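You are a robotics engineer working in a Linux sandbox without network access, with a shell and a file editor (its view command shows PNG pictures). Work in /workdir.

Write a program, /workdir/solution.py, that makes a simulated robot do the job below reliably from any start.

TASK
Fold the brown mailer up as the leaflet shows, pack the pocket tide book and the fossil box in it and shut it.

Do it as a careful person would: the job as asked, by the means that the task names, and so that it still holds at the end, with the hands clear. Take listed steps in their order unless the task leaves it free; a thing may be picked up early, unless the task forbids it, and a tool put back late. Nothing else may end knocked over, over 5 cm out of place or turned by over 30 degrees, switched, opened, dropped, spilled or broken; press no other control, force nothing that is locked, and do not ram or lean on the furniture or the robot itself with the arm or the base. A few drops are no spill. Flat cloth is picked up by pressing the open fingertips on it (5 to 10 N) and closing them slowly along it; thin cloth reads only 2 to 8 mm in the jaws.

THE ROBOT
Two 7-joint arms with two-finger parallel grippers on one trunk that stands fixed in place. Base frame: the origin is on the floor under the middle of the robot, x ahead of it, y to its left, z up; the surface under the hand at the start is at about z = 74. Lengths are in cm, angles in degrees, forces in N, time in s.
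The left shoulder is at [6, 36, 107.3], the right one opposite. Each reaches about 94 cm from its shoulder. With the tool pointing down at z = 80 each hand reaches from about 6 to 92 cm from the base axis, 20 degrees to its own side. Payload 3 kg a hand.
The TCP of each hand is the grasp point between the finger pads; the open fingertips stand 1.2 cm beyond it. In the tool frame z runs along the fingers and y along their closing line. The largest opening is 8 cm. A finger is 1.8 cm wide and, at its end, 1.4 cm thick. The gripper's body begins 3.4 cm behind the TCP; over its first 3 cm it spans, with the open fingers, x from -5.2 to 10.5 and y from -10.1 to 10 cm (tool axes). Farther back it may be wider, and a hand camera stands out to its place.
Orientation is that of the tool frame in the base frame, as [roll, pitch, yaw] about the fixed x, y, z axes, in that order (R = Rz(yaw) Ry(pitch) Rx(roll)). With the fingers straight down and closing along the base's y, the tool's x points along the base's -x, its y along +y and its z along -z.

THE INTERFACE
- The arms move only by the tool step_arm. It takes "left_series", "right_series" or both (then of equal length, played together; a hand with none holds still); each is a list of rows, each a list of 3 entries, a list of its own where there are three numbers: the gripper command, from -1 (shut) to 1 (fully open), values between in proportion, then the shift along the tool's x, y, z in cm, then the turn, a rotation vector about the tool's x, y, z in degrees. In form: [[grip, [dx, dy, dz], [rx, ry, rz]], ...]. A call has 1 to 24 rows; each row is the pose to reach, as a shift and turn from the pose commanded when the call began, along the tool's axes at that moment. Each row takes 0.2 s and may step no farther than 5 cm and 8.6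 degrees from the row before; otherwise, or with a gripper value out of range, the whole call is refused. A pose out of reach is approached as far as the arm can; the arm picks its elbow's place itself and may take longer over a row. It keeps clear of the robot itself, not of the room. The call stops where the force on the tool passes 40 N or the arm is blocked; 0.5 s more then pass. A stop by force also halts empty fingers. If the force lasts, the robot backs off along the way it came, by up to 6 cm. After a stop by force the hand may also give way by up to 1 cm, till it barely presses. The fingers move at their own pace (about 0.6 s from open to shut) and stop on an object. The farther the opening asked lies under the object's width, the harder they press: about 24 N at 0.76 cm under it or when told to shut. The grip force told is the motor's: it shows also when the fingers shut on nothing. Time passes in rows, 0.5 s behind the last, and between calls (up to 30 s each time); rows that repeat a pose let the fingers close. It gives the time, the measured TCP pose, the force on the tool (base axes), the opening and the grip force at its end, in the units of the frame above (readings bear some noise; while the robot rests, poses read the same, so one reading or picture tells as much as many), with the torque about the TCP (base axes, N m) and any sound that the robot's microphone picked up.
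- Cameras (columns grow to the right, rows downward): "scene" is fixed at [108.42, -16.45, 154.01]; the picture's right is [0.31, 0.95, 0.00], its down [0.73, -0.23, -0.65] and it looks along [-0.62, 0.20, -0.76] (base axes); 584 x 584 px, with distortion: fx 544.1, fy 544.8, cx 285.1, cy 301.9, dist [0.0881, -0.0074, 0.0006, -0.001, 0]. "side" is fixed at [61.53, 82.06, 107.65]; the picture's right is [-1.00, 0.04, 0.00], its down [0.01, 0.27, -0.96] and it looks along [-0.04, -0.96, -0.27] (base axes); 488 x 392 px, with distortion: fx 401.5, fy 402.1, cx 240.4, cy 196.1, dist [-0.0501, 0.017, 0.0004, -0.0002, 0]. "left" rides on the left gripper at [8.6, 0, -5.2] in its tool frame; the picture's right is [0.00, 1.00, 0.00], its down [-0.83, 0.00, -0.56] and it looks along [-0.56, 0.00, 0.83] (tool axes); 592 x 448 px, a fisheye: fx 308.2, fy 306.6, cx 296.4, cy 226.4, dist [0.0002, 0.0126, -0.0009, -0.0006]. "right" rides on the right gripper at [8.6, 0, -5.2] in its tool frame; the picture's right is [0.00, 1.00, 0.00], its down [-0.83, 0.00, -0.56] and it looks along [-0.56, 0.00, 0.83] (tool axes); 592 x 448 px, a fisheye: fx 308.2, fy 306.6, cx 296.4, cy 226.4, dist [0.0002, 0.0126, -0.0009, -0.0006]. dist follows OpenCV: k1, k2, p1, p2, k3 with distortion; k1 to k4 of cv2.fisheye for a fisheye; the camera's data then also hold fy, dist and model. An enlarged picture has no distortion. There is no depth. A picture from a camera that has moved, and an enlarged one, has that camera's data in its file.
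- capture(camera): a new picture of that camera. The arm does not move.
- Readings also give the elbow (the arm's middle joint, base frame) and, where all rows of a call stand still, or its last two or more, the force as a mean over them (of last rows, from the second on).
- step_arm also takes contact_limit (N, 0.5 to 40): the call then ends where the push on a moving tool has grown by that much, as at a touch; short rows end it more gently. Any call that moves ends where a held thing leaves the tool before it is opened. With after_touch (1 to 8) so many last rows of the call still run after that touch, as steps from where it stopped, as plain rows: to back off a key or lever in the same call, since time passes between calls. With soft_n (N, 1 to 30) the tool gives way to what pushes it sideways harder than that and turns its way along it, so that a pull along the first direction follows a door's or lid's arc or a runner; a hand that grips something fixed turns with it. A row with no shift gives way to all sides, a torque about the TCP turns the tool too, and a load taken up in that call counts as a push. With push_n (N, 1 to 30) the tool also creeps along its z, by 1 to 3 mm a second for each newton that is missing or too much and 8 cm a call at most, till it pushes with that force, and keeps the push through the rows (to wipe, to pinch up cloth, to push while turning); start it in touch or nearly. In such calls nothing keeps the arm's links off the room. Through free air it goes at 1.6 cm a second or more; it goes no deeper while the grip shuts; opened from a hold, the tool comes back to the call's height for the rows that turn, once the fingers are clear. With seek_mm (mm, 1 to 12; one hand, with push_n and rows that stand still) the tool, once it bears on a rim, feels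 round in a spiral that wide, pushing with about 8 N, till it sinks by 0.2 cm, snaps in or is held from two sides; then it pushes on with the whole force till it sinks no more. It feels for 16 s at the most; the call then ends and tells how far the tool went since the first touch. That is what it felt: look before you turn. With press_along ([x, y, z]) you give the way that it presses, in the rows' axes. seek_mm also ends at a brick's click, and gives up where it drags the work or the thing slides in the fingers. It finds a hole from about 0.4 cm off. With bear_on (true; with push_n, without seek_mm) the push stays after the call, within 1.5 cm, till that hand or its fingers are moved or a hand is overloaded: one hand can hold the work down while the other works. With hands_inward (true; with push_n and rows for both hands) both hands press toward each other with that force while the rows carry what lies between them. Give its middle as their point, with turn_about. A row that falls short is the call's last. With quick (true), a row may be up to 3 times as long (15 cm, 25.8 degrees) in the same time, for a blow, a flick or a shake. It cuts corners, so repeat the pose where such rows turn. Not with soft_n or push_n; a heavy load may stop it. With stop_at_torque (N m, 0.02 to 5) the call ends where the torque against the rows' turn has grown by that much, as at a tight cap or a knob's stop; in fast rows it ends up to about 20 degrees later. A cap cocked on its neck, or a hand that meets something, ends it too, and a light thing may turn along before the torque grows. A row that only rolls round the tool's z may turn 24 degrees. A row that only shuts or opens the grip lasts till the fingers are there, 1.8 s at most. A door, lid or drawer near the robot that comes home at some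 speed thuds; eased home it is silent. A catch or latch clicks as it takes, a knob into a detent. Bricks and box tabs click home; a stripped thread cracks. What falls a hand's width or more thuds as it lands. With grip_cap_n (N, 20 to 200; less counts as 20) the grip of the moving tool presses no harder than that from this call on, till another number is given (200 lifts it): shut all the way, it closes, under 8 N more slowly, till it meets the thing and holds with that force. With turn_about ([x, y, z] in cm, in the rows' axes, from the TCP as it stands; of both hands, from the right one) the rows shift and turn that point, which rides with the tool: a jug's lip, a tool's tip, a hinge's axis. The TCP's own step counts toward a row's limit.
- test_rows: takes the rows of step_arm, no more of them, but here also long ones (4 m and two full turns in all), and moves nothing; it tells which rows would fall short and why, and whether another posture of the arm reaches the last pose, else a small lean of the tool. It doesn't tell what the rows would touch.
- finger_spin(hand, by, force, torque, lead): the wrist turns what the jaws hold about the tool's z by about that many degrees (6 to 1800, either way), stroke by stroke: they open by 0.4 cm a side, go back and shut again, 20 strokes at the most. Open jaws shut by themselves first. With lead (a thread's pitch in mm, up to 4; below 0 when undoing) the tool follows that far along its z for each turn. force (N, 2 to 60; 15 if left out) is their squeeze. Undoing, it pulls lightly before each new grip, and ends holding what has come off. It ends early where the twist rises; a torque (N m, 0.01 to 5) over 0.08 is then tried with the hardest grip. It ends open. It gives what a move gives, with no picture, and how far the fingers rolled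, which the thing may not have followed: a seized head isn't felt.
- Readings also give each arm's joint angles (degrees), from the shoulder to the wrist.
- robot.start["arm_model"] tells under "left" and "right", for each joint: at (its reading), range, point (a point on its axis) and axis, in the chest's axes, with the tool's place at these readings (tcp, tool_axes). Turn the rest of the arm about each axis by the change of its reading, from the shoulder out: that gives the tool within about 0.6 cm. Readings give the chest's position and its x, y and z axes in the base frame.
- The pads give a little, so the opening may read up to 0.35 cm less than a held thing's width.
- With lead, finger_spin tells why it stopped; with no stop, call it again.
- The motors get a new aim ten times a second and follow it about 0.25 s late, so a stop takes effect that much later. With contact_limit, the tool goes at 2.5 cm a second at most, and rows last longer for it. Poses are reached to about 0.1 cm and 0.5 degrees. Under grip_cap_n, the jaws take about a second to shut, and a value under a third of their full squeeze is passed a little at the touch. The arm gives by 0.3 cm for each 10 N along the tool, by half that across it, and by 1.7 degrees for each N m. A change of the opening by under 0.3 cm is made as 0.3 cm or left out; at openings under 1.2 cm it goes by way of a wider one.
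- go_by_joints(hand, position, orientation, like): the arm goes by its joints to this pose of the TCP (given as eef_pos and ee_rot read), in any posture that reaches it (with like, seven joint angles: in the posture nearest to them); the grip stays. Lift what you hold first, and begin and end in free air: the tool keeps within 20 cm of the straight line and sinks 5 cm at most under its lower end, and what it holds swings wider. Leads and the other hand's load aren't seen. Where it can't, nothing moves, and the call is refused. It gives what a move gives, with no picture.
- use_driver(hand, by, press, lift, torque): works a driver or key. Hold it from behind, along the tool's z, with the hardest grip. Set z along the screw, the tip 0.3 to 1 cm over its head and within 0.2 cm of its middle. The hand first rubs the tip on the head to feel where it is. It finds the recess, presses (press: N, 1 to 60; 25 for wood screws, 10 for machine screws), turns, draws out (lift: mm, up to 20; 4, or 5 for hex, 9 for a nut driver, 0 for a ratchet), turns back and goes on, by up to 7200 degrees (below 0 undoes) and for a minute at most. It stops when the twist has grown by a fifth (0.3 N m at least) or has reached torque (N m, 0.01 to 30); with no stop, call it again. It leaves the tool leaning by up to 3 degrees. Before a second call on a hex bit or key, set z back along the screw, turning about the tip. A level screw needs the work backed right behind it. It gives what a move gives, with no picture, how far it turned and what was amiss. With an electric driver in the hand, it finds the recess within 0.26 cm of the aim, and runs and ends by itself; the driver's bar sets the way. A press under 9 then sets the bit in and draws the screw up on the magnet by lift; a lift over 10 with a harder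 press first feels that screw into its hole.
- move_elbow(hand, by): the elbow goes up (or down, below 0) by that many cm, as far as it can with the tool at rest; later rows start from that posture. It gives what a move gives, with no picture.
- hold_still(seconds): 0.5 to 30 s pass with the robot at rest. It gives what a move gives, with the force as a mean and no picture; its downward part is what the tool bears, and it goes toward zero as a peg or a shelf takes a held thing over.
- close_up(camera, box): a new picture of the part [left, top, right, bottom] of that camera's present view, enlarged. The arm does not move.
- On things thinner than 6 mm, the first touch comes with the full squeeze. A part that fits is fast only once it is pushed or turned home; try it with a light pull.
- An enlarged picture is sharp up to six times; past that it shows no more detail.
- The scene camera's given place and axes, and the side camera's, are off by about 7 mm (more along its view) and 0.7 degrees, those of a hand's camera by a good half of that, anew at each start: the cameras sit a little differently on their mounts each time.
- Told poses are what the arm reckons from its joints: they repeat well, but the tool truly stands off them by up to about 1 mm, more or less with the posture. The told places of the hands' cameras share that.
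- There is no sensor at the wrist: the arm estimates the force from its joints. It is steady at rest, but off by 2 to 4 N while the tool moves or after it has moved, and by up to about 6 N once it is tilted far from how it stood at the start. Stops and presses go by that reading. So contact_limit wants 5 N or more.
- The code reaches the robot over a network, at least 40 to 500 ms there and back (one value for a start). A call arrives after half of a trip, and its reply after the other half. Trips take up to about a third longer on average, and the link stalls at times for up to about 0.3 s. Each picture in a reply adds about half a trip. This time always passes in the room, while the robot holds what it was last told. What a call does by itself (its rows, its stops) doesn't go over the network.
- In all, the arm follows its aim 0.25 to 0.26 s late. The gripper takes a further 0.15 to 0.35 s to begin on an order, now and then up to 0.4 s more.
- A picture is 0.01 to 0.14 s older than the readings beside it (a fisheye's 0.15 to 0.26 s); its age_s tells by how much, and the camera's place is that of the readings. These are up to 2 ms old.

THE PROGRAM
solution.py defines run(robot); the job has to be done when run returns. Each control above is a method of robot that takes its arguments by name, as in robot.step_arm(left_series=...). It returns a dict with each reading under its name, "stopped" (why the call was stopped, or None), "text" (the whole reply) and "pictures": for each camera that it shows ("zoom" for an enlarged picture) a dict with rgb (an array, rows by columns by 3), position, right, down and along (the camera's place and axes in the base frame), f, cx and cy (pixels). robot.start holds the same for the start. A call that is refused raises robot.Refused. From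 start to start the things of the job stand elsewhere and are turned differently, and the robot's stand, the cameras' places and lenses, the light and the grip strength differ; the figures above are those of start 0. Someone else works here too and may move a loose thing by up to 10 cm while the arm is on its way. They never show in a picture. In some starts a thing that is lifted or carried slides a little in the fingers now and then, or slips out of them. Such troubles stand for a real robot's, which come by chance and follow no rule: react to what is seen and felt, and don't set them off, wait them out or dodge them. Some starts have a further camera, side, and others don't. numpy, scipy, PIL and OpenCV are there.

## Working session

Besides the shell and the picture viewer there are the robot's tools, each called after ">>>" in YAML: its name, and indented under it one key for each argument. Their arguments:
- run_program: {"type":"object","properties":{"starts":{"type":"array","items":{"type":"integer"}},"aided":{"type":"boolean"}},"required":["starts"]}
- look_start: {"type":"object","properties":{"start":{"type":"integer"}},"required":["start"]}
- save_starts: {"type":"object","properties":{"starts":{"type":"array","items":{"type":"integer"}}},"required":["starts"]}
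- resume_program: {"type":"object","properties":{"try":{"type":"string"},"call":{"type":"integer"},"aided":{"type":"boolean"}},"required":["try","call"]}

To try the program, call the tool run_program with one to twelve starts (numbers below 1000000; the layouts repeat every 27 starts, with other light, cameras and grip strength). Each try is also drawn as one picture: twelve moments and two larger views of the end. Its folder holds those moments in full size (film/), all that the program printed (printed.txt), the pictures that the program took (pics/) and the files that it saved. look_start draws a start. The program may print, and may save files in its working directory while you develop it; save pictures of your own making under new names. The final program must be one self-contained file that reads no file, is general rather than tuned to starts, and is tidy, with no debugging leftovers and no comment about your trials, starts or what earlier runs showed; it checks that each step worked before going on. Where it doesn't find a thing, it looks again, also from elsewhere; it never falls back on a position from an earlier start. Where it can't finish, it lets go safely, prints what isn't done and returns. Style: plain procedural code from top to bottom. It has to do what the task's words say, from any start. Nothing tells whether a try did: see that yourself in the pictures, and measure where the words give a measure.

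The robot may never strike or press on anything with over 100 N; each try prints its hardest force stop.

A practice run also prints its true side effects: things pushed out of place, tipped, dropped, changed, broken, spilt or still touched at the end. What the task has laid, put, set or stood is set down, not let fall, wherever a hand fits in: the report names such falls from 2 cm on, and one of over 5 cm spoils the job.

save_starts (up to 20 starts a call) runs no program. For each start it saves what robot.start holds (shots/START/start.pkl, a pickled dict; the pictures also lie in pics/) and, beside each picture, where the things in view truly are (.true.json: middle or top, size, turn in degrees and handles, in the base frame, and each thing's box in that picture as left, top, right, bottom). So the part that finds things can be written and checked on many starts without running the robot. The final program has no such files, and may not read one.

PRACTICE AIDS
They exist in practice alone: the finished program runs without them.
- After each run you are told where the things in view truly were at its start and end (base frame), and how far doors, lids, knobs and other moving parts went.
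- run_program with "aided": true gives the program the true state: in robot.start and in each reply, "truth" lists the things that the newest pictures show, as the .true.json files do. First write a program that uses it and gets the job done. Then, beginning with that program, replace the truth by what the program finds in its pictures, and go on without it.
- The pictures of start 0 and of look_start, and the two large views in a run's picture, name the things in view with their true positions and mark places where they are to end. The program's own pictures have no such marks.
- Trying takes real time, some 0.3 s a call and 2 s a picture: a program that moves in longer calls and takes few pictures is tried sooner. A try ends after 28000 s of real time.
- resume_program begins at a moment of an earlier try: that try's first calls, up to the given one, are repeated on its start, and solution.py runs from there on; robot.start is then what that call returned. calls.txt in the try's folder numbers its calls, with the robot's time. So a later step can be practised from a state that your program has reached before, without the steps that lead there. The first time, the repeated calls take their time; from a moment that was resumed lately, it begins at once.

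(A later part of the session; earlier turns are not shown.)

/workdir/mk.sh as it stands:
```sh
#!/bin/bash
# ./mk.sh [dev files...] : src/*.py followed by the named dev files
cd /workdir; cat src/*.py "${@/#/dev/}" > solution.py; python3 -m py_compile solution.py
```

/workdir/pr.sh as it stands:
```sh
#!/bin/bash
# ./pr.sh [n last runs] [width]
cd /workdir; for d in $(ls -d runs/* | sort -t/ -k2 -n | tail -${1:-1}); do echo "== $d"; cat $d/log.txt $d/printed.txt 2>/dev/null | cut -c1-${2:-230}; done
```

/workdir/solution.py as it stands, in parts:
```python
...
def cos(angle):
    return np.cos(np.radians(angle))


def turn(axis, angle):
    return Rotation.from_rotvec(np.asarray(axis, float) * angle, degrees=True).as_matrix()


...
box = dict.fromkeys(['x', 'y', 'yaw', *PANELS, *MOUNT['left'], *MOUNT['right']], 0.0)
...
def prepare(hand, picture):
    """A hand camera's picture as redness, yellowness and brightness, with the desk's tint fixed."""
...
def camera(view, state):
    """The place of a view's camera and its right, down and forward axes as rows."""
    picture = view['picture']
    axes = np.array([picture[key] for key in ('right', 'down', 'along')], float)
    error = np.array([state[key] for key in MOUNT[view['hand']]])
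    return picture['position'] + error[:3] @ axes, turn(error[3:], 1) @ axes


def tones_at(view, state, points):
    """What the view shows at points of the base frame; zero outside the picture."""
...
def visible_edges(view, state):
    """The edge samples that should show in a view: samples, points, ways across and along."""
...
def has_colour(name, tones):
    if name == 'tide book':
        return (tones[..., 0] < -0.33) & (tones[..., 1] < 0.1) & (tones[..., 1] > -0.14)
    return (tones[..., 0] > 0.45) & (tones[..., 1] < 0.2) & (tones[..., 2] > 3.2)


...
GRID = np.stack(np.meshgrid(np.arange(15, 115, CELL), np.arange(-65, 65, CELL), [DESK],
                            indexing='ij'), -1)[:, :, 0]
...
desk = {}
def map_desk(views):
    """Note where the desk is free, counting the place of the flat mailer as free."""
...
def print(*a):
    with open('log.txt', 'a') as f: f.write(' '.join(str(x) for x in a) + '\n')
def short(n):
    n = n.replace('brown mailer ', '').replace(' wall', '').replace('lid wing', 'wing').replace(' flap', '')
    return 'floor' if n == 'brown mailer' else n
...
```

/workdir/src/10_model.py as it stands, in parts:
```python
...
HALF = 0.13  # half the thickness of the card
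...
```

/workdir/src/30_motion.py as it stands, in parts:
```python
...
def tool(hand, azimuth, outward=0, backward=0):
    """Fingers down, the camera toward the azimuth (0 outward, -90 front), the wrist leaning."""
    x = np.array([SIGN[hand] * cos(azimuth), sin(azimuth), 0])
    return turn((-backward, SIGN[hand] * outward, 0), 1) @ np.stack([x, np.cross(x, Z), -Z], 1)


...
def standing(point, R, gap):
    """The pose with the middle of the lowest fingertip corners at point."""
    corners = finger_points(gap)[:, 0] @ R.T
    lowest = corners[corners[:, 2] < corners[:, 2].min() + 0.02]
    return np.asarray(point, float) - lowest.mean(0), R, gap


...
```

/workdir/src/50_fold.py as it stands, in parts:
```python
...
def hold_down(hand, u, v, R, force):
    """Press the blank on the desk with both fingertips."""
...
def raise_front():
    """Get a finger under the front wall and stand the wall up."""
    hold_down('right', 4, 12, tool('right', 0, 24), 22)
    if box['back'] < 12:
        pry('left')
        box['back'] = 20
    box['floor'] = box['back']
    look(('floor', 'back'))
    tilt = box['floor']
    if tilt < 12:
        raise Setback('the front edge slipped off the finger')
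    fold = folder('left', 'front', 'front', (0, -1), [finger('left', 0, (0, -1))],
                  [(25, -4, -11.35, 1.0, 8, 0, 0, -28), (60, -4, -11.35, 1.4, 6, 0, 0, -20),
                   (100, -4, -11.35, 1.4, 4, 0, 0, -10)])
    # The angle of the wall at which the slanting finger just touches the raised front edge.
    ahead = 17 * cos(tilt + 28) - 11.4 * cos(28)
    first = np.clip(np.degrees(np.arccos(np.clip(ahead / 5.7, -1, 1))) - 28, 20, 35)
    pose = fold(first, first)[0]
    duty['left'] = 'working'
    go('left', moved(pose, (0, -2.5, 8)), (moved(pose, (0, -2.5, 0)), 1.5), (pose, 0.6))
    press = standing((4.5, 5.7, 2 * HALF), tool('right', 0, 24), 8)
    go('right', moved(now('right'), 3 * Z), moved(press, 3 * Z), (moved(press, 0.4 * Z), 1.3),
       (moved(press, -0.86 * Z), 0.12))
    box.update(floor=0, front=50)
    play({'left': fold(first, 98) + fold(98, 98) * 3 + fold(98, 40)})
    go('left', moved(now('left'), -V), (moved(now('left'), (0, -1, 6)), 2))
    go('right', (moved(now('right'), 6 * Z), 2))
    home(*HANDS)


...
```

View /workdir/start0/pics/000_scene.png

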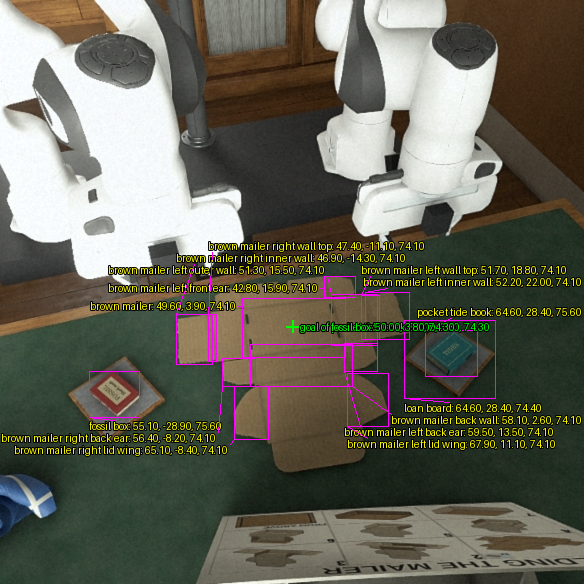

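```bash
cd /workdir; cat rep/full.py; ls runs/060_start1 runs/059_start1; cat runs/060_start1/log.txt | head -30
```

```text
"""python3 rep/full.py start=N [k=v..] : whole program on the stand-in with rendered hand cameras"""
import sys,os,glob,time,importlib.util,traceback,json,pickle; sys.path.insert(0,'/workdir/rep')
import sim,cv2
from sim import *
kw={k:eval(v) for k,v in (a.split('=',1) for a in sys.argv[1:])}
n=kw.pop('start',0); fn=kw.pop('fn','run'); formed=kw.pop('formed',0); pre=kw.pop('pre',{}); out=kw.pop('out','rep')
T=[]
for f in glob.glob(f'/workdir/shots/{n}/pics/*.true.json'): T+=json.load(open(f))['things']
get=lambda nm:[t for t in T if t['name']==nm][0]
M=get('brown mailer'); EDGE=kw.pop('edge',[40.3,41,41,46,39.6,46.2,40.7,47,38,41.3,40.9,43.5,38.4,36][n]); LEAF=kw.pop('leaf',EDGE+43.5)
ITEMS=[(nm,get(nm)['centre'],get(nm)['size'],get(nm)['yaw']) for nm in('pocket tide book','fossil box')]
ITEMS=[(a,(b[0],b[1],75.66),c,d) for a,b,c,d in ITEMS]
build0=sim.build
def build(x,y,yaw,**k):
    s=build0(x,y,yaw,items=ITEMS,**k); e=''
    for i,(a,b,c,d) in enumerate(ITEMS): e+=f'<geom name="board{i}" type="box" pos="{b[0]/100} {b[1]/100} .744" euler="0 0 {d+30}" size=".055 .06 .004" conaffinity="7" rgba=".5 .5 .52 1"/>'
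    e+=f'<geom name="leaflet" type="box" pos="{LEAF/100+.075} .05 {.74+.13}" euler="0 30 0" size=".002 .19 .15" conaffinity="7" rgba=".8 .78 .72 1"/>'
    return s.replace('</worldbody>',e+'</worldbody>')
sim.build=build
P0=pickle.load(open('/workdir/shots/0/start.pkl','rb'))['pictures']['left']
gx,gy=np.meshgrid((np.arange(0,592,2)+.5-P0['cx'])/P0['f'],(np.arange(0,448,2)+.5-P0['cy'])/P0['fy']); r=np.hypot(gx,gy); t=r.copy(); k=P0['dist']
for _ in range(8): t=r/(1+k[0]*t**2+k[1]*t**4+k[2]*t**6+k[3]*t**8)
RAY=np.stack([np.sin(t)*gx/r,np.sin(t)*gy/r,np.cos(t)],-1).reshape(-1,3)
AX=np.array([[0,1,0],[-.829,0,-.559],[-.559,0,.829]]); rng=np.random.default_rng(n); ERR={h:(rng.normal(0,.3,3),Rot.from_rotvec(rng.normal(0,.25,3),degrees=True).as_matrix()) for h in('left','right')}
class Full(Robot):
    def reply(s,stop):
        r=Robot.reply(s,stop)
        if getattr(s,'sound',None): r['heard']='click, click'; s.sound=None
        return r
    def truth(s):
        o=Robot.truth(s)
        for nm,*_ in ITEMS:
            b=s.d.body(nm); R=b.xmat.reshape(3,3); o.append(dict(name=nm,centre=(b.xpos*100).round(2).tolist(),yaw=round(np.degrees(np.arctan2(R[1,0],R[0,0])),1),tilt=0))
        return o
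    def capture(s,camera):
        m,d=s.m,s.d; r=s.reply(None); r['truth']=s.truth()
        if camera not in s.cmd: return r
        p,R=s.pose(camera); A=AX@R.T; eye=p+R@[8.6,0,-5.2]; E=eye+ERR[camera][0]; V=np.ascontiguousarray(RAY@ERR[camera][1]@A); N=len(V)
        if not hasattr(s,'planes'):
            from scipy.spatial import ConvexHull
            s.planes={}
            for g in range(1,m.ngeom):
                z=m.geom_size[g]
                if m.geom_type[g]==7: k=m.geom_dataid[g]; v=m.mesh_vert[m.mesh_vertadr[k]:][:m.mesh_vertnum[k]].astype(float)
                else: v=np.array([[i,j,k] for i in(-1,1) for j in(-1,1) for k in(-1,1)])*(z if m.geom_type[g]==6 else [z[0]*.85,z[0]*.85,z[1]])
                s.planes[g]=np.unique(ConvexHull(v*100).equations.round(4),axis=0)
        D=np.where(V[:,2]<-1e-3,(74-E[2])/np.minimum(V[:,2],-1e-3),1e4); X=E+D[:,None]*V
        im=np.zeros((N,3))+[60,85,68]; im[X[:,0]<EDGE]=[160,100,55]; im[X[:,0]<EDGE-3.5]=[62,42,28]; im[(X[:,0]>EDGE+70)|(np.abs(X[:,1])>70)]=[150,150,145]; L=np.array([-.3,.35,.89]); V32=V.astype(np.float32)
        for g,H in s.planes.items():
            nm=m.geom(g).name or m.body(m.geom_bodyid[g]).name
            if nm in(camera+'_cam',camera+'_arm_cam'): continue
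            c=d.geom_xpos[g]*100-E; dist=np.linalg.norm(c); rb=m.geom_rbound[g]*100
            I=np.nonzero(V32@(c/dist).astype(np.float32)>np.sqrt(1-(rb/dist)**2))[0] if dist>rb else np.arange(N)
            Nn=H[:,:3]@d.geom_xmat[g].reshape(3,3).T; den=V[I]@Nn.T; tt=(Nn@c-H[:,3])/(den+1e-12)
            a=np.where(den<0,tt,-1e9); t0=a.max(1); t1=np.where(den>0,tt,1e9).min(1); ok=(t0<t1)&(t0>0)&(t0<D[I]); J=I[ok]
            col=np.array([50,130,130] if 'book' in nm else [165,70,68] if 'fossil' in nm else [190,160,118] if nm in PAN else m.geom_rgba[g,:3]*230,float)
            D[J]=t0[ok]; im[J]=col*(.72+.28*(Nn@L))[a[ok].argmax(1)][:,None]
        im=cv2.resize(im.reshape(224,296,3).astype(np.float32),(592,448))+rng.normal(0,2,(448,592,3))
        r['pictures']={camera:{**P0,'rgb':im.clip(0,255).astype(np.uint8),'position':eye.tolist(),'right':A[0].tolist(),'down':A[1].tolist(),'along':A[2].tolist()}}; return r
os.makedirs('/workdir/tmp/'+out,exist_ok=True); os.chdir('/workdir/tmp/'+out)
for f in glob.glob('*'): os.remove(f)
r=Full(**{**dict(x=M['centre'][0],y=M['centre'][1],yaw=M['yaw'],lo=-60),**kw}); formed and r.formed(); r.preset(**pre); r.start['truth']=r.truth()
sp=importlib.util.spec_from_file_location('sol','/workdir/solution.py'); m=importlib.util.module_from_spec(sp); sp.loader.exec_module(m)
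t=time.time()
try: getattr(m,fn)(r)
except Exception: open('log.txt','a').write(traceback.format_exc())
open('log.txt','a').write(f'sim {r.d.time:.0f}s real {time.time()-t:.0f}s peak {r.peak:.0f}N\n')
runs/059_start1:
calls.txt
film
film.png
log.txt
pics
printed.txt
solution.py
v000_cal.pkl

runs/060_start1:
calls.txt
film
film.png
log.txt
pics
printed.txt
solution.py
== one flat 6
pressed t=26 c3 | l lag[-0.02 -0.02  0.03] F[-2.  0. -1.] g7.99 | r lag[0.03 0.   0.35] F[ 1. -0.  8.] g7.99
want [ 0. -2.] 0 got [ 0.2 -1.2] -1 t=29 c5 | l lag[-0.02 -0.02  0.03] F[-1.  0. -1.] g7.99 | r lag[0.06 0.07 0.39] F[-1.  3.  8.] g7.99
want [ 0. -2.] -10 got [ 0.1 -1.2] -2 t=32 c7 | l lag[-0.02 -0.02  0.03] F[-2.  0. -1.] g7.99 | r lag[ 0.04 -0.01  0.38] F[-0. -1.  9.] g7.99
== one lean 8
pressed t=42 c12 | l lag[-0.02 -0.02  0.04] F[-1.  1. -1.] g7.99 | r lag[ 0.01 -0.01  0.44] F[-2. -2.  9.] g7.99
want [-3.  0.] 0 got [-2.4  0.3] 0 t=44 c14 | l lag[-0.02 -0.02  0.03] F[-1.  1. -1.] g7.99 | r lag[0.24 0.05 0.42] F[ 6. -1.  9.] g7.99
want [-3.  0.] -10 got [-2.5  0.3] -1 t=48 c16 | l lag[-0.03 -0.02  0.03] F[-1.  1. -1.] g7.99 | r lag[-0.    0.1   0.46] F[-2.  1.  9.] g7.99
== one lean hard 18
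pressed t=58 c21 | l lag[-0.02 -0.05  0.05] F[-2.  0.  0.] g7.99 | r lag[ 0.08 -0.04  0.85] F[ 2. -6. 17.] g7.99
  !! c22 stopped in row 5 (right hand): the force on the tool passed its limit at 40 N (the readings are from after the stop); the commanded pose is now the measured one
setback stopped in row 5 (right hand): the force on the tool passed its limit at 40 N (the readings are from after the stop); the commanded pose is now the measured one
== two shut 8
pressed t=69 c27 | l lag[-0.01  0.    0.41] F[-3. -2.  8.] g0.0 | r lag[ 0.06 -0.05  0.43] F[-1. -3. 12.] g0.0
want [ 0. -3.] 0 got [ 0.1 -2.6] 0 t=72 c29 | l lag[-0.02  0.21  0.41] F[-1.  5.  6.] g0.0 | r lag[0.11 0.18 0.41] F[0. 4. 8.] g0.0
want [ 0. -3.] -15 got [ 0.1 -2.9] -10 t=75 c31 | l lag[-0.02 -0.01  0.41] F[-3. -6.  8.] g0.0 | r lag[0.1  0.22 0.42] F[-0.  5.  7.] g0.0
want [ 0. -3.] -30 got [-0.  -3.1] -20 t=77 c33 | l lag[-0.1  -0.09  0.43] F[-4. -8. 10.] g0.0 | r lag[0.23 0.16 0.42] F[ 2.  7. 10.] g0.0
== two open 8
pressed t=88 c38 | l lag[-0.05 -0.04  0.4 ] F[-2. -2.  7.] g7.99 | r lag[ 0.04 -0.07  0.42] F[-1. -2. 13.] g7.99
want [-2.  0.] 0 got [-1.6  0.1] 0 t=90 c40 | l lag[0.14 0.05 0.42] F[4. 0. 7.] g7.96 | r lag[0.33 0.06 0.43] F[ 4. -1. 14.] g7.99
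want [-2.  0.] -15 got [-1.8 -0.1] -5 t=93 c42 | l lag[-0.06  0.01  0.4 ] F[-2. -6.  8.] g7.96 | r lag[0.23 0.24 0.42] F[ 1.  5. 10.] g7.96
```

```bash
cd /workdir; ./mk.sh; cp solution.py tmp/sol_clean.py; cat > dev/load.py <<'E'
import sys,pickle,glob,types,time,numpy as np,cv2
np.set_printoptions(precision=2,suppress=True,linewidth=200)
S=types.ModuleType('S'); exec(compile(''.join(open(f).read() for f in sorted(glob.glob('/workdir/src/*.py'))),'src','exec'),S.__dict__)
def short(n):
    n = n.replace('brown mailer ', '').replace(' wall', '').replace('lid wing', 'wing').replace(' flap', '')
    return 'floor' if n == 'brown mailer' else n
def load(f):
    d=pickle.load(open(f,'rb'))
    d['views']=[S.prepare(h,{**p,'rgb':cv2.imdecode(p['rgb'],1)}) for h,p in d['pics']]
    st={}
    for n,t in d['truth'].items():
        if 'since' in d and t['clock']<d['since']: continue
        if 'now' in t: st[short(n)]=t['now']
        if n=='brown mailer':
            c=np.array(t['centre'])-S.turn(S.Z,t['yaw'])@S.V*5.65*(1-S.cos(t['tilt'])); st.update(x=c[0],y=c[1],yaw=t['yaw'],floor=t['tilt'])
    d['T']=st; return d
def project(view,state,pts):
    eye,axes=S.camera(view,state); P=view['picture']; x,y,z=axes@(pts.reshape(-1,3)-eye).T
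    r=np.hypot(x,y)+1e-9; a=np.arctan2(r,z); s=a*np.polyval([*P['dist'][::-1],1],a**2)/r
    return np.stack([P['cx']+P['f']*s*x,P['cy']+P['fy']*s*y],1)
def draw(view,states,k=2,cols=((255,0,255),(0,255,255),(255,255,0))):
    im=cv2.resize(np.ascontiguousarray(view['picture']['rgb'][...,::-1]),None,fx=k,fy=k,interpolation=cv2.INTER_CUBIC)
    for st,c in zip(states,cols):
        for p in project(view,st,S.visible_edges(view,st)[1]): cv2.circle(im,tuple(int(round(v)) for v in (p+.5)*k-.5),1 if k<2 else 2,c,-1)
    return im
E
cat > dev/v4.py <<'E'
from load import *
d=load('/workdir/runs/059_start1/v000_cal.pkl'); print(len(d['views']), d['T']['x'], {k:v['centre'] for k,v in d['truth'].items() if 'mailer' not in k})
S.box.update(d['box']); S.map_desk(d['views'])
for name in S.GOODS:
    votes = sum(S.has_colour(name, S.tones_at(v, S.box, S.GRID + 2.4 * S.Z)).astype(float) for v in d['views'])
    g=S.ndimage.gaussian_filter(votes * (S.desk['inside'] > 0), 4); print(name,g.max(),S.GRID.reshape(-1,3)[g.argmax()])
cv2.imwrite('/workdir/tmp/a.png',np.vstack([np.hstack([draw(v,[S.box],1) for v in d['views'][i:i+2]]) for i in range(0,len(d['views']),2)][:4]))
E
cd dev; python3 v4.py; cat ../tmp/a/log.txt | head -20
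```

```text
8 63.6 {'pocket tide book': [66.8, 25.9, 75.6], 'fossil box': [61.9, -37.5, 75.6], 'loan board': [66.8, 25.9, 74.4]}
tide book 4.298520956114757 [66. 25. 74.]
fossil box 1.6862473638266056 [ 61. -35.  74.]
  [0 t12 cal] (63.6,-12.7,-26) e(0.16,-0.16,0.2)  q0.98
  mount [-0.05 -0.1  -0.17 -0.15 -0.    0.43 -0.04 -0.05 -0.19  0.19 -0.09  0.34] goal [ 54.5  -2.  -94. ] {}
> lay the blank square c18 t=14
  [1 t36 lr] (55.0,-7.5,-59) e(0.06,-0.13,0.4)  q0.99
> lay the blank square c30 t=36
  [2 t55 lr] (54.2,-2.5,-89) e(0.10,-0.16,0.3)  q0.99
> raise the front wall c42 t=55
  [3 t58 l] (54.2,-2.5,-89) e(0.03,-0.20,0.4)  q0.99
  !! c49 HIT arms -0.9, near right_body~floor 0.2
  !! c50 HIT arms -0.8, near right_body~floor 0.2
  !! c51 HIT arms 1.8
  [4 t76 l] (54.4,-2.5,-90) e(0.03,-0.15,0.4) fl=10(+0) b=10(+0) q0.82
raise the front wall: the front edge slipped off the finger
  [5 t81 lr] (54.3,-2.5,-90) e(0.04,-0.17,0.4) fl=0(+4) f=0(-16) b=10(+3) q0.96 BAD
> raise the front wall c58 t=81
  [6 t84 l] (54.3,-2.5,-90) e(0.04,-0.18,0.3) fl=0(+4) q0.94
  [7 t88 l] (54.4,-2.5,-90) e(0.05,-0.17,0.4) fl=11(-0) b=10(-0) q0.82
raise the front wall: the front edge slipped off the finger
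  [8 t93 lr] (54.3,-2.5,-90) e(0.04,-0.18,0.4) fl=0(+4) f=0(-15) b=11(+3) q0.97 BAD
> raise the front wall c69 t=93
```

```bash
cd /workdir; python3 - <<'E'
import re
p='src/50_fold.py'; s=open(p).read()
s=s.replace("hold_down('right', 4, 12, tool('right', 0, 24), 22)\n    if box['back'] < 12:","hold_down('right', 5, 12.2, tool('right', 0, 24), 22)\n    if box['back'] < 15:")
s=s.replace("press = standing((4.5, 5.7, 2 * HALF)","press = standing((5, 5.7, 2 * HALF)")
open(p,'w').write(s)
E
./mk.sh hook.py main.py
```

```text
(no output)
```

>>> run_program:
  starts: [0,1]
  aided: true

```text
start 0: the program crashed; ended at 47 s after 27 calls; force stops 0; side effects: mailer front is still touched; mailer back is still touched; mailer lid is still touched; picture: runs/061_start0/film.png
truly, at the start (base frame, cm): brown mailer middle [49.6, 3.9, 74.1], turned -98.0 degrees; pocket tide book middle [64.6, 28.4, 75.6], turned 113.0 degrees; brown mailer inside top [50.0, 3.8, 74.3], turned -98.0 degrees; fossil box middle [55.1, -28.9, 75.6], turned -147.0 degrees; brown mailer left inner wall middle [52.2, 22.0, 74.1], turned to 0.0 degrees (shut 90.0, open 0.0); brown mailer left wall top middle [51.7, 18.8, 74.1], turned to 0.0 degrees (shut 90.0, open 0.0); brown mailer left outer wall middle [51.3, 15.5, 74.1], turned to -0.0 degrees (shut 90.0, open 0.0); brown mailer left back ear middle [59.5, 13.5, 74.1], turned to 0.0 degrees (shut 90.0, open 0.0); loan board middle [64.6, 28.4, 74.4], turned 29.0 degrees; brown mailer left front ear middle [42.8, 15.9, 74.1], turned to -0.0 degrees (shut 90.0, open 0.0); brown mailer left lid wing middle [67.9, 11.1, 74.1], turned to 0.0 degrees (shut 90.0, open 0.0); brown mailer right back ear middle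 [56.4, -8.2, 74.1], turned to 0.0 degrees (shut 90.0, open 0.0); brown mailer back wall middle [58.1, 2.6, 74.1], turned to -0.0 degrees (shut 90.0, open 0.0); brown mailer right lid wing middle [65.1, -8.4, 74.1], turned to 0.0 degrees (shut 90.0, open 0.0); brown mailer right inner wall middle [46.9, -14.3, 74.1], turned to 0.0 degrees (shut 90.0, open 0.0); brown mailer right wall top middle [47.4, -11.1, 74.1], turned to 0.0 degrees (shut 90.0, open 0.0)
truly, at the end (base frame, cm): brown mailer middle [50.4, 3.8, 76.0], turned -99.0 degrees; pocket tide book middle [64.6, 28.4, 75.6], turned 113.0 degrees; brown mailer inside top [50.8, 3.7, 76.0], turned -99.0 degrees; fossil box middle [55.1, -28.9, 75.6], turned -147.0 degrees; brown mailer front wall middle [42.5, 5.0, 79.2], turned to 8.9 degrees (shut 90.0, open 0.0); brown mailer back wall middle [58.6, 2.5, 74.2], turned to 18.8 degrees (shut 90.0, open 0.0); brown mailer lid middle [66.9, 1.2, 74.1], turned to 0.3 degrees (shut 90.0, open 0.0); brown mailer right lid wing middle [65.5, -8.5, 74.2], turned to 0.1 degrees (shut 90.0, open 0.0); brown mailer right back ear middle [56.7, -8.3, 74.2], turned to 0.0 degrees (shut 90.0, open 0.0); brown mailer left front ear middle [44.3, 15.9, 79.2], turned to 0.0 degrees (shut 90.0, open 0.0); brown mailer left outer wall middle [52.2, 15.5, 76.1], turned to 0.7 degrees (shut 90.0, open 0.0); brown mailer right outer wall middle [48.5, -7.8, 76.1], turned to 0.8 degrees (shut 90.0, open 0.0); brown mailer tuck flap middle [74.9, 0.0, 74.2], turned to 0.0 degrees (shut 90.0, open 0.0); brown mailer right front ear middle [40.9, -5.8, 79.2], turned to 0.0 degrees (shut 90.0, open 0.0); brown mailer left wall top middle [52.7, 18.7, 76.1], turned to -0.0 degrees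 (shut 90.0, open 0.0); brown mailer left lid wing middle [68.5, 11.0, 74.2], turned to 0.0 degrees (shut 90.0, open 0.0)
truly, parts that move: brown mailer left inner wall turns from 90 (shut) to 0 (open) degrees: 0 at the start, 0 to 0 on the way, 0 at the end; brown mailer left wall top turns from 90 (shut) to 0 (open) degrees: 0 at the start, 0 to 0 on the way, -0 at the end; brown mailer left outer wall turns from 90 (shut) to 0 (open) degrees: -0 at the start, -0 to 0.7 on the way, 0.7 at the end; brown mailer left back ear turns from 90 (shut) to 0 (open) degrees: 0 at the start, 0 to 0 on the way, 0 at the end; brown mailer left front ear turns from 90 (shut) to 0 (open) degrees: -0 at the start, -0 to -0 on the way, 0 at the end; brown mailer left lid wing turns from 90 (shut) to 0 (open) degrees: 0 at the start, 0 to 0 on the way, 0 at the end; brown mailer right back ear turns from 90 (shut) to 0 (open) degrees: 0 at the start, 0 to 0 on the way, 0 at the end; brown mailer back wall turns from 90 (shut) to 0 (open) degrees: -0 at the start, -0 to 18.8 on the way, 18.8 at the end
^^^^^^^^^^^
  File "solution.py", line 460, in go
    return play({hand: route(hand, *stops)}, **options)
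  File "solution.py", line 455, in play
    raise Setback(reply['stopped'] or 'a pose is out of reach')
<run_path>.Setback: a pose is out of reach

During handling of the above exception, another exception occurred:

Traceback (most recent call last):
  File "solution.py", line 1366, in whole
    try: take_stock(); fold_up(); pack_and_shut(); print('DONE', link['reply']['clock'])
                       ~~~~~~~^^
  File "solution.py", line 1230, in fold_up
    achieve('raise the front wall', lambda: box['front'] > 30, ['front', 'back', 'floor'], raise_front, tries=5)
    ~~~~~~~^^^^^^^^^^^^^^^^^^^^^^^^^^^^^^^^^^^^^^^^^^^^^^^^^^^^^^^^^^^^^^^^^^^^^^^^^^^^^^^^^^^^^^^^^^^^^^^^^^^^^
  File "solution.py", line 1363, in achieve
    _achieve(what, done, loose, logged, *args, tries=tries)
    ~~~~~~~~^^^^^^^^^^^^^^^^^^^^^^^^^^^^^^^^^^^^^^^^^^^^^^^
  File "solution.py", line 1222, in achieve
    back_off()
    ~~~~~~~~^^
  File "solution.py", line 1209, in back_off
    go(hand, (pose, 0.5), pose, pose, (moved(pose, -7 * pose[1][:, 2]), 1.5))
    ~~^^^^^^^^^^^^^^^^^^^^^^^^^^^^^^^^^^^^^^^^^^^^^^^^^^^^^^^^^^^^^^^^^^^^^^^
  File "solution.py", line 460, in go
    return play({hand: route(hand, *stops)}, **options)
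  File "solution.py", line 455, in play
    raise Setback(reply['stopped'] or 'a pose is out of reach')
<run_path>.Setback: a pose is out of reach

During handling of the above exception, another exception occurred:

Traceback (most recent call last):
  File "solution.py", line 1369, in run
    def run(robot): whole(robot)
                    ~~~~~^^^^^^^
  File "solution.py", line 1367, in whole
    except Setback as e: print('NOT DONE', e); back_off()
                                               ~~~~~~~~^^
  File "solution.py", line 1209, in back_off
    go(hand, (pose, 0.5), pose, pose, (moved(pose, -7 * pose[1][:, 2]), 1.5))
    ~~^^^^^^^^^^^^^^^^^^^^^^^^^^^^^^^^^^^^^^^^^^^^^^^^^^^^^^^^^^^^^^^^^^^^^^^
  File "solution.py", line 460, in go
    return play({hand: route(hand, *stops)}, **options)
  File "solution.py", line 455, in play
    raise Setback(reply['stopped'] or 'a pose is out of reach')
<run_path>.Setback: a pose is out of reach

start 1: the program crashed; ended at 276 s after 128 calls; force stops 0; side effects: mailer right inner is still touched; picture: runs/061_start1/film.png
truly, at the start (base frame, cm): brown mailer middle [63.6, -12.7, 74.1], turned -26.0 degrees; pocket tide book middle [66.8, 25.9, 75.6], turned -135.0 degrees; brown mailer inside top [63.8, -12.3, 74.3], turned -26.0 degrees; fossil box middle [61.9, -37.5, 75.6], turned -15.0 degrees; loan board middle [61.9, -37.5, 74.4], turned -112.0 degrees; brown mailer left front ear middle [50.0, -15.4, 74.1], turned to -0.0 degrees (shut 90.0, open 0.0); brown mailer front wall middle [59.8, -20.4, 74.1], turned to 0.0 degrees (shut 90.0, open 0.0); brown mailer left lid wing middle [62.3, 7.0, 74.1], turned to 0.0 degrees (shut 90.0, open 0.0); brown mailer left back ear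 middle [57.5, -0.2, 74.1], turned to 0.0 degrees (shut 90.0, open 0.0); brown mailer right front ear middle [69.7, -25.1, 74.1], turned to -0.0 degrees (shut 90.0, open 0.0); brown mailer lid middle [71.1, 2.6, 74.1], turned to -0.0 degrees (shut 90.0, open 0.0); loan board middle [66.8, 25.9, 74.4], turned 141.0 degrees; brown mailer tuck flap middle [74.7, 9.8, 74.1], turned to -0.0 degrees (shut 90.0, open 0.0); brown mailer left inner wall middle [47.2, -4.6, 74.1], turned to 0.0 degrees (shut 90.0, open 0.0); brown mailer left wall top middle [50.1, -6.0, 74.1], turned to 0.0 degrees (shut 90.0, open 0.0); brown mailer left outer wall middle [53.0, -7.4, 74.1], turned to -0.0 degrees (shut 90.0, open 0.0)
truly, at the end (base frame, cm): brown mailer middle [54.8, -3.0, 74.2], turned -93.0 degrees; pocket tide book middle [66.8, 25.9, 75.6], turned -135.0 degrees; brown mailer inside top [55.2, -3.0, 74.3], turned -93.0 degrees; fossil box middle [61.9, -37.5, 75.6], turned -15.0 degrees; brown mailer right wall top middle [54.1, -18.0, 74.1], turned to -0.3 degrees (shut 90.0, open 0.0); brown mailer right inner wall middle [54.0, -21.3, 74.1], turned to 0.4 degrees (shut 90.0, open 0.0); brown mailer right outer wall middle [54.3, -14.7, 74.2], turned to -0.0 degrees (shut 90.0, open 0.0); brown mailer right front ear middle [48.0, -13.6, 76.9], turned to -13.2 degrees (shut 90.0, open 0.0); brown mailer right back ear middle [62.2, -14.3, 75.8], turned to 0.2 degrees (shut 90.0, open 0.0); brown mailer tuck flap middle [76.0, -3.9, 85.9], turned to 0.0 degrees (shut 90.0, open 0.0); brown mailer front wall middle [49.1, -2.7, 77.1], turned to 88.3 degrees (shut 90.0, open 0.0); brown mailer right lid wing middle [69.2, -13.5, 81.1], turned to 0.1 degrees (shut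 90.0, open 0.0); brown mailer back wall middle [62.9, -3.3, 75.9], turned to 36.7 degrees (shut 90.0, open 0.0); loan board middle [61.9, -37.5, 74.4], turned -112.0 degrees; brown mailer left lid wing middle [70.1, 6.2, 81.1], turned to 0.0 degrees (shut 90.0, open 0.0); brown mailer lid middle [69.6, -3.6, 81.0], turned to 0.7 degrees (shut 90.0, open 0.0)
truly, parts that move: brown mailer left front ear turns from 90 (shut) to 0 (open) degrees: -0 at the start, -27.8 to -0 on the way, -13.2 at the end; brown mailer front wall turns from 90 (shut) to 0 (open) degrees: 0 at the start, -0.3 to 148.1 on the way, 88.3 at the end; brown mailer left lid wing turns from 90 (shut) to 0 (open) degrees: 0 at the start, 0 to 0 on the way, 0 at the end; brown mailer left back ear turns from 90 (shut) to 0 (open) degrees: 0 at the start, 0 to 0 on the way, 0 at the end; brown mailer right front ear turns from 90 (shut) to 0 (open) degrees: -0 at the start, -27.8 to -0 on the way, -13.2 at the end; brown mailer lid turns from 90 (shut) to 0 (open) degrees: -0 at the start, -0.4 to 9.3 on the way, 0.7 at the end; brown mailer tuck flap turns from 90 (shut) to 0 (open) degrees: -0 at the start, -0 to -0 on the way, 0 at the end; brown mailer left inner wall turns from 90 (shut) to 0 (open) degrees: 0 at the start, 0 to 0 on the way, 0 at the end
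le "solution.py", line 460, in go
    return play({hand: route(hand, *stops)}, **options)
  File "solution.py", line 455, in play
    raise Setback(reply['stopped'] or 'a pose is out of reach')
<run_path>.Setback: a pose is out of reach

During handling of the above exception, another exception occurred:

Traceback (most recent call last):
  File "solution.py", line 1366, in whole
    try: take_stock(); fold_up(); pack_and_shut(); print('DONE', link['reply']['clock'])
                       ~~~~~~~^^
  File "solution.py", line 1234, in fold_up
    achieve('set the back wall upright', lambda: box['back'] > 78,
    ~~~~~~~^^^^^^^^^^^^^^^^^^^^^^^^^^^^^^^^^^^^^^^^^^^^^^^^^^^^^^^
  File "solution.py", line 1363, in achieve
    _achieve(what, done, loose, logged, *args, tries=tries)
    ~~~~~~~~^^^^^^^^^^^^^^^^^^^^^^^^^^^^^^^^^^^^^^^^^^^^^^^
  File "solution.py", line 1222, in achieve
    back_off()
    ~~~~~~~~^^
  File "solution.py", line 1209, in back_off
    go(hand, (pose, 0.5), pose, pose, (moved(pose, -7 * pose[1][:, 2]), 1.5))
    ~~^^^^^^^^^^^^^^^^^^^^^^^^^^^^^^^^^^^^^^^^^^^^^^^^^^^^^^^^^^^^^^^^^^^^^^^
  File "solution.py", line 460, in go
    return play({hand: route(hand, *stops)}, **options)
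  File "solution.py", line 455, in play
    raise Setback(reply['stopped'] or 'a pose is out of reach')
<run_path>.Setback: a pose is out of reach

During handling of the above exception, another exception occurred:

Traceback (most recent call last):
  File "solution.py", line 1369, in run
    def run(robot): whole(robot)
                    ~~~~~^^^^^^^
  File "solution.py", line 1367, in whole
    except Setback as e: print('NOT DONE', e); back_off()
                                               ~~~~~~~~^^
  File "solution.py", line 1209, in back_off
    go(hand, (pose, 0.5), pose, pose, (moved(pose, -7 * pose[1][:, 2]), 1.5))
    ~~^^^^^^^^^^^^^^^^^^^^^^^^^^^^^^^^^^^^^^^^^^^^^^^^^^^^^^^^^^^^^^^^^^^^^^^
  File "solution.py", line 460, in go
    return play({hand: route(hand, *stops)}, **options)
  File "solution.py", line 455, in play
    raise Setback(reply['stopped'] or 'a pose is out of reach')
<run_path>.Setback: a pose is out of reach
```

```bash
cd /workdir; ./pr.sh 2 330; tail -5 runs/061_start0/calls.txt | cut -c1-600
```

```text
== runs/061_start0
  [0 t20 cal] (49.6,3.9,-98) e(-0.02,-0.00,-0.3)  q0.99
  mount [ 0.09  0.29  0.29 -0.21  0.08 -0.09  0.16 -0.06 -0.18  0.05 -0.01  0.22] goal [ 50.   2. -90.] {'tide book': array([64., 28.]), 'fossil box': array([ 56., -26.])}
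> raise the front wall c18 t=25
  [1 t29 l] (49.6,3.9,-98) e(-0.17,0.05,-0.4)  q0.99
  !! c25 left hand out of reach, approached as far as the arm can: row 12 (row 12: the arm would meet the other arm; short by 0.7 cm and 0.0 degrees)
raise the front wall: a pose is out of reach
  !! c26 left hand out of reach, approached as far as the arm can: row 4 (row 4: the arm would meet the other arm; short by 1.3 cm and 0.0 degrees)
NOT DONE a pose is out of reach
  !! c27 left hand out of reach, approached as far as the arm can: row 4 (row 4: the arm would meet the other arm; short by 1.4 cm and 0.0 degrees)
Traceback (most recent call last):
  File "solution.py", line 1219, in achieve
    act(*args)
    ~~~^^^^^^^
  File "solution.py", line 1359, in logged
    snapshot(); print(f'> {what} c{link["robot"].calls} t={link["reply"]["clock"]:.0f}'); act(*a)
                                                                                          ~~~^^^^
  File "solution.py", line 765, in raise_front
    pry('left')
    ~~~^^^^^^^^
  File "solution.py", line 755, in pry
    go(hand, (arc(0, bite), 0.2), arc(0, bite),
    ~~^^^^^^^^^^^^^^^^^^^^^^^^^^^^^^^^^^^^^^^^^
  File "solution.py", line 460, in go
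    return play({hand: route(hand, *stops)}, **options)
  File "solution.py", line 455, in play
    raise Setback(reply['stopped'] or 'a pose is out of reach')
<run_path>.Setback: a pose is out of reach

During handling of the above exception, another exception occurred:

Traceback (most recent call last):
  File "solution.py", line 1366, in whole
    try: take_stock(); fold_up(); pack_and_shut(); print('DONE', link['reply']['clock'])
                       ~~~~~~~^^
  File "solution.py", line 1230, in fold_up
    achieve('raise the front wall', lambda: box['front'] > 30, ['front', 'back', 'floor'], raise_front, tries=5)
    ~~~~~~~^^^^^^^^^^^^^^^^^^^^^^^^^^^^^^^^^^^^^^^^^^^^^^^^^^^^^^^^^^^^^^^^^^^^^^^^^^^^^^^^^^^^^^^^^^^^^^^^^^^^^
  File "solution.py", line 1363, in achieve
    _achieve(what, done, loose, logged, *args, tries=tries)
    ~~~~~~~~^^^^^^^^^^^^^^^^^^^^^^^^^^^^^^^^^^^^^^^^^^^^^^^
  File "solution.py", line 1222, in achieve
    back_off()
    ~~~~~~~~^^
  File "solution.py", line 1209, in back_off
    go(hand, (pose, 0.5), pose, pose, (moved(pose, -7 * pose[1][:, 2]), 1.5))
    ~~^^^^^^^^^^^^^^^^^^^^^^^^^^^^^^^^^^^^^^^^^^^^^^^^^^^^^^^^^^^^^^^^^^^^^^^
  File "solution.py", line 460, in go
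    return play({hand: route(hand, *stops)}, **options)
  File "solution.py", line 455, in play
    raise Setback(reply['stopped'] or 'a pose is out of reach')
<run_path>.Setback: a pose is out of reach

During handling of the above exception, another exception occurred:

Traceback (most recent call last):
  File "solution.py", line 1369, in run
    def run(robot): whole(robot)
                    ~~~~~^^^^^^^
  File "solution.py", line 1367, in whole
    except Setback as e: print('NOT DONE', e); back_off()
                                               ~~~~~~~~^^
  File "solution.py", line 1209, in back_off
    go(hand, (pose, 0.5), pose, pose, (moved(pose, -7 * pose[1][:, 2]), 1.5))
    ~~^^^^^^^^^^^^^^^^^^^^^^^^^^^^^^^^^^^^^^^^^^^^^^^^^^^^^^^^^^^^^^^^^^^^^^^
  File "solution.py", line 460, in go
    return play({hand: route(hand, *stops)}, **options)
  File "solution.py", line 455, in play
    raise Setback(reply['stopped'] or 'a pose is out of reach')
<run_path>.Setback: a pose is out of reach
== runs/061_start1
  [0 t20 cal] (63.6,-12.7,-26) e(-0.22,0.19,-0.2)  q0.99
  mount [ 0.32 -0.19  0.16  0.04  0.23 -0.03  0.29  0.15  0.76  0.38 -0.36 -0.02] goal [ 54.  -2. -94.] {'tide book': array([66., 26.]), 'fossil box': array([ 60., -35.])}
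> lay the blank square c18 t=25
  [1 t51 lr] (55.4,-9.5,-59) e(-0.20,0.10,0.2)  q0.99
> lay the blank square c30 t=51
  [2 t77 lr] (53.6,-3.1,-90) e(-0.21,0.04,0.5)  q0.99
> raise the front wall c42 t=77
  [3 t81 l] (53.6,-3.1,-90) e(-0.22,0.14,0.4)  q0.99
  [4 t104 l] (54.0,-3.1,-90) e(-0.28,0.25,-0.2) fl=4(+1) b=4(+2) q0.89
raise the front wall: the front edge slipped off the finger
  [5 t110 lr] (53.9,-3.1,-90) e(-0.19,0.08,0.0) fl=0(+2) f=-0(-6) q0.99
> raise the front wall c58 t=110
  [6 t115 l] (53.9,-3.1,-90) e(-0.26,0.23,-0.0) f=-0(-4) q0.99
  [7 t137 l] (54.2,-3.1,-91) e(-0.28,0.24,0.4) fl=11(+2) f=1(-5) b=11(+3) q0.89
  [8 t160 lr] (54.5,-3.0,-92) e(-0.18,0.09,0.3) fl=1(+1) f=45(-0) q0.99
> raise the back wall c79 t=160
  [9 t166 l] (54.5,-3.0,-92) e(-0.22,0.17,0.2)  q0.98
  [10 t172 l] (54.5,-3.0,-92) e(-0.20,0.20,-0.0) b=6(+2) q0.92
  [11 t194 lr] (54.6,-3.0,-92) e(-0.21,0.06,-0.1) fl=0(+1) q0.85
> set the front wall upright c94 t=194
  [12 t199 l] (54.6,-3.0,-92) e(-0.25,0.09,-0.3) lid=1(-4) q0.90
  [13 t205 l] (54.6,-3.0,-92) e(-0.20,0.05,-0.1)  q0.83
  [14 t238 l] (55.0,-3.0,-93) e(-0.19,0.06,-0.0) f=88(-1) LfE=-13(+1) q0.96
> set the back wall upright c111 t=238
  !! c112 left hand out of reach, approached as far as the arm can: row 15 (row 15: the arm is stretched; short by 2.8 cm and 0.0 degrees)
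set the back wall upright: a pose is out of reach
  [15 t256 lr] (54.8,-3.0,-93) e(-0.14,0.05,0.4) LbE=0(-1) q0.98
> set the back wall upright c119 t=256
  [16 t260 l] (54.8,-3.0,-93) e(-0.18,0.07,0.3)  q1.00
  [17 t266 l] (54.8,-3.0,-93) e(-0.17,0.08,0.4)  q0.95
  !! c126 left hand out of reach, approached as far as the arm can: row 14 (row 14: the arm is stretched; short by 2.2 cm and 0.0 degrees)
set the back wall upright: a pose is out of reach
  !! c127 left hand out of reach, approached as far as the arm can: row 8 (row 8: the arm is stretched; short by 0.7 cm and 0.0 degrees)
NOT DONE a pose is out of reach
  !! c128 left hand out of reach, approached as far as the arm can: row 5 (row 5: the arm is stretched; short by 0.8 cm and 0.0 degrees)
Traceback (most recent call last):
  File "solution.py", line 1219, in achieve
    act(*args)
    ~~~^^^^^^^
  File "solution.py", line 1359, in logged
    snapshot(); print(f'> {what} c{link["robot"].calls} t={link["reply"]["clock"]:.0f}'); act(*a)
                                                                                          ~~~^^^^
  File "solution.py", line 847, in overbend_back
    go('left', moved(pose, (-14, 2, 6)), moved(pose, (0, 2, 6)), (moved(pose, 2 * V), 1.5), (pose, 0.6))
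    ~~^^^^^^^^^^^^^^^^^^^^^^^^^^^^^^^^^^^^^^^^^^^^^^^^^^^^^^^^^^^^^^^^^^^^^^^^^^^^^^^^^^^^^^^^^^^^^^^^^^
  File "solution.py", line 460, in go
    return play({hand: route(hand, *stops)}, **options)
  File "solution.py", line 455, in play
    raise Setback(reply['stopped'] or 'a pose is out of reach')
<run_path>.Setback: a pose is out of reach

During handling of the above exception, another exception occurred:

Traceback (most recent call last):
  File "solution.py", line 1366, in whole
    try: take_stock(); fold_up(); pack_and_shut(); print('DONE', link['reply']['clock'])
                       ~~~~~~~^^
  File "solution.py", line 1234, in fold_up
    achieve('set the back wall upright', lambda: box['back'] > 78,
    ~~~~~~~^^^^^^^^^^^^^^^^^^^^^^^^^^^^^^^^^^^^^^^^^^^^^^^^^^^^^^^
  File "solution.py", line 1363, in achieve
    _achieve(what, done, loose, logged, *args, tries=tries)
    ~~~~~~~~^^^^^^^^^^^^^^^^^^^^^^^^^^^^^^^^^^^^^^^^^^^^^^^
  File "solution.py", line 1222, in achieve
    back_off()
    ~~~~~~~~^^
  File "solution.py", line 1209, in back_off
    go(hand, (pose, 0.5), pose, pose, (moved(pose, -7 * pose[1][:, 2]), 1.5))
    ~~^^^^^^^^^^^^^^^^^^^^^^^^^^^^^^^^^^^^^^^^^^^^^^^^^^^^^^^^^^^^^^^^^^^^^^^
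  File "solution.py", line 460, in go
    return play({hand: route(hand, *stops)}, **options)
  File "solution.py", line 455, in play
    raise Setback(reply['stopped'] or 'a pose is out of reach')
<run_path>.Setback: a pose is out of reach

During handling of the above exception, another exception occurred:

Traceback (most recent call last):
  File "solution.py", line 1369, in run
    def run(robot): whole(robot)
                    ~~~~~^^^^^^^
  File "solution.py", line 1367, in whole
    except Setback as e: print('NOT DONE', e); back_off()
                                               ~~~~~~~~^^
  File "solution.py", line 1209, in back_off
    go(hand, (pose, 0.5), pose, pose, (moved(pose, -7 * pose[1][:, 2]), 1.5))
    ~~^^^^^^^^^^^^^^^^^^^^^^^^^^^^^^^^^^^^^^^^^^^^^^^^^^^^^^^^^^^^^^^^^^^^^^^
  File "solution.py", line 460, in go
    return play({hand: route(hand, *stops)}, **options)
  File "solution.py", line 455, in play
    raise Setback(reply['stopped'] or 'a pose is out of reach')
<run_path>.Setback: a pose is out of reach
23 38.0 s step_arm
24 40.6 s step_arm
25 43.8 s step_arm
26 45.4 s step_arm
27 47.0 s step_arm
```

```bash
cd /workdir/dev; cat > v5.py <<'E'
from load import *
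rows=[]
for f in ('061_start0','061_start1'):
    d=load(f'/workdir/runs/{f}/v000_cal.pkl'); S.box.update(d['box']); S.map_desk(d['views'])
    G=np.stack(np.meshgrid(np.arange(26,56,.1),np.arange(-50,50,.1),[74.],indexing='ij'),-1)[:,:,0]
    edge=(S.GRID[...,0]-S.desk['inside'])[0]; print(edge[[30,130,230]])
    for v in (d['views'][0],d['views'][5]):
        w=dict(v,tones=np.asarray(v['picture']['rgb'],np.float32)); im=S.tones_at(w,S.box,G)[...,::-1].copy()
        im=(255*(im/255)**.7).astype(np.uint8)
        for y,x in zip(S.GRID[0,::6,1],edge[::6]):
            for k,c in ((0,(255,0,255)),(-3.5,(0,255,255))): cv2.circle(im,(int((y+50)*10),int((x+k-26)*10)),1,c,-1)
        rows.append(im)
cv2.imwrite('/workdir/tmp/a.png',np.vstack(rows))
E
python3 v5.py
```

```text
[36.02 36.02 36.02]
[41.03 41.02 41.01]
```

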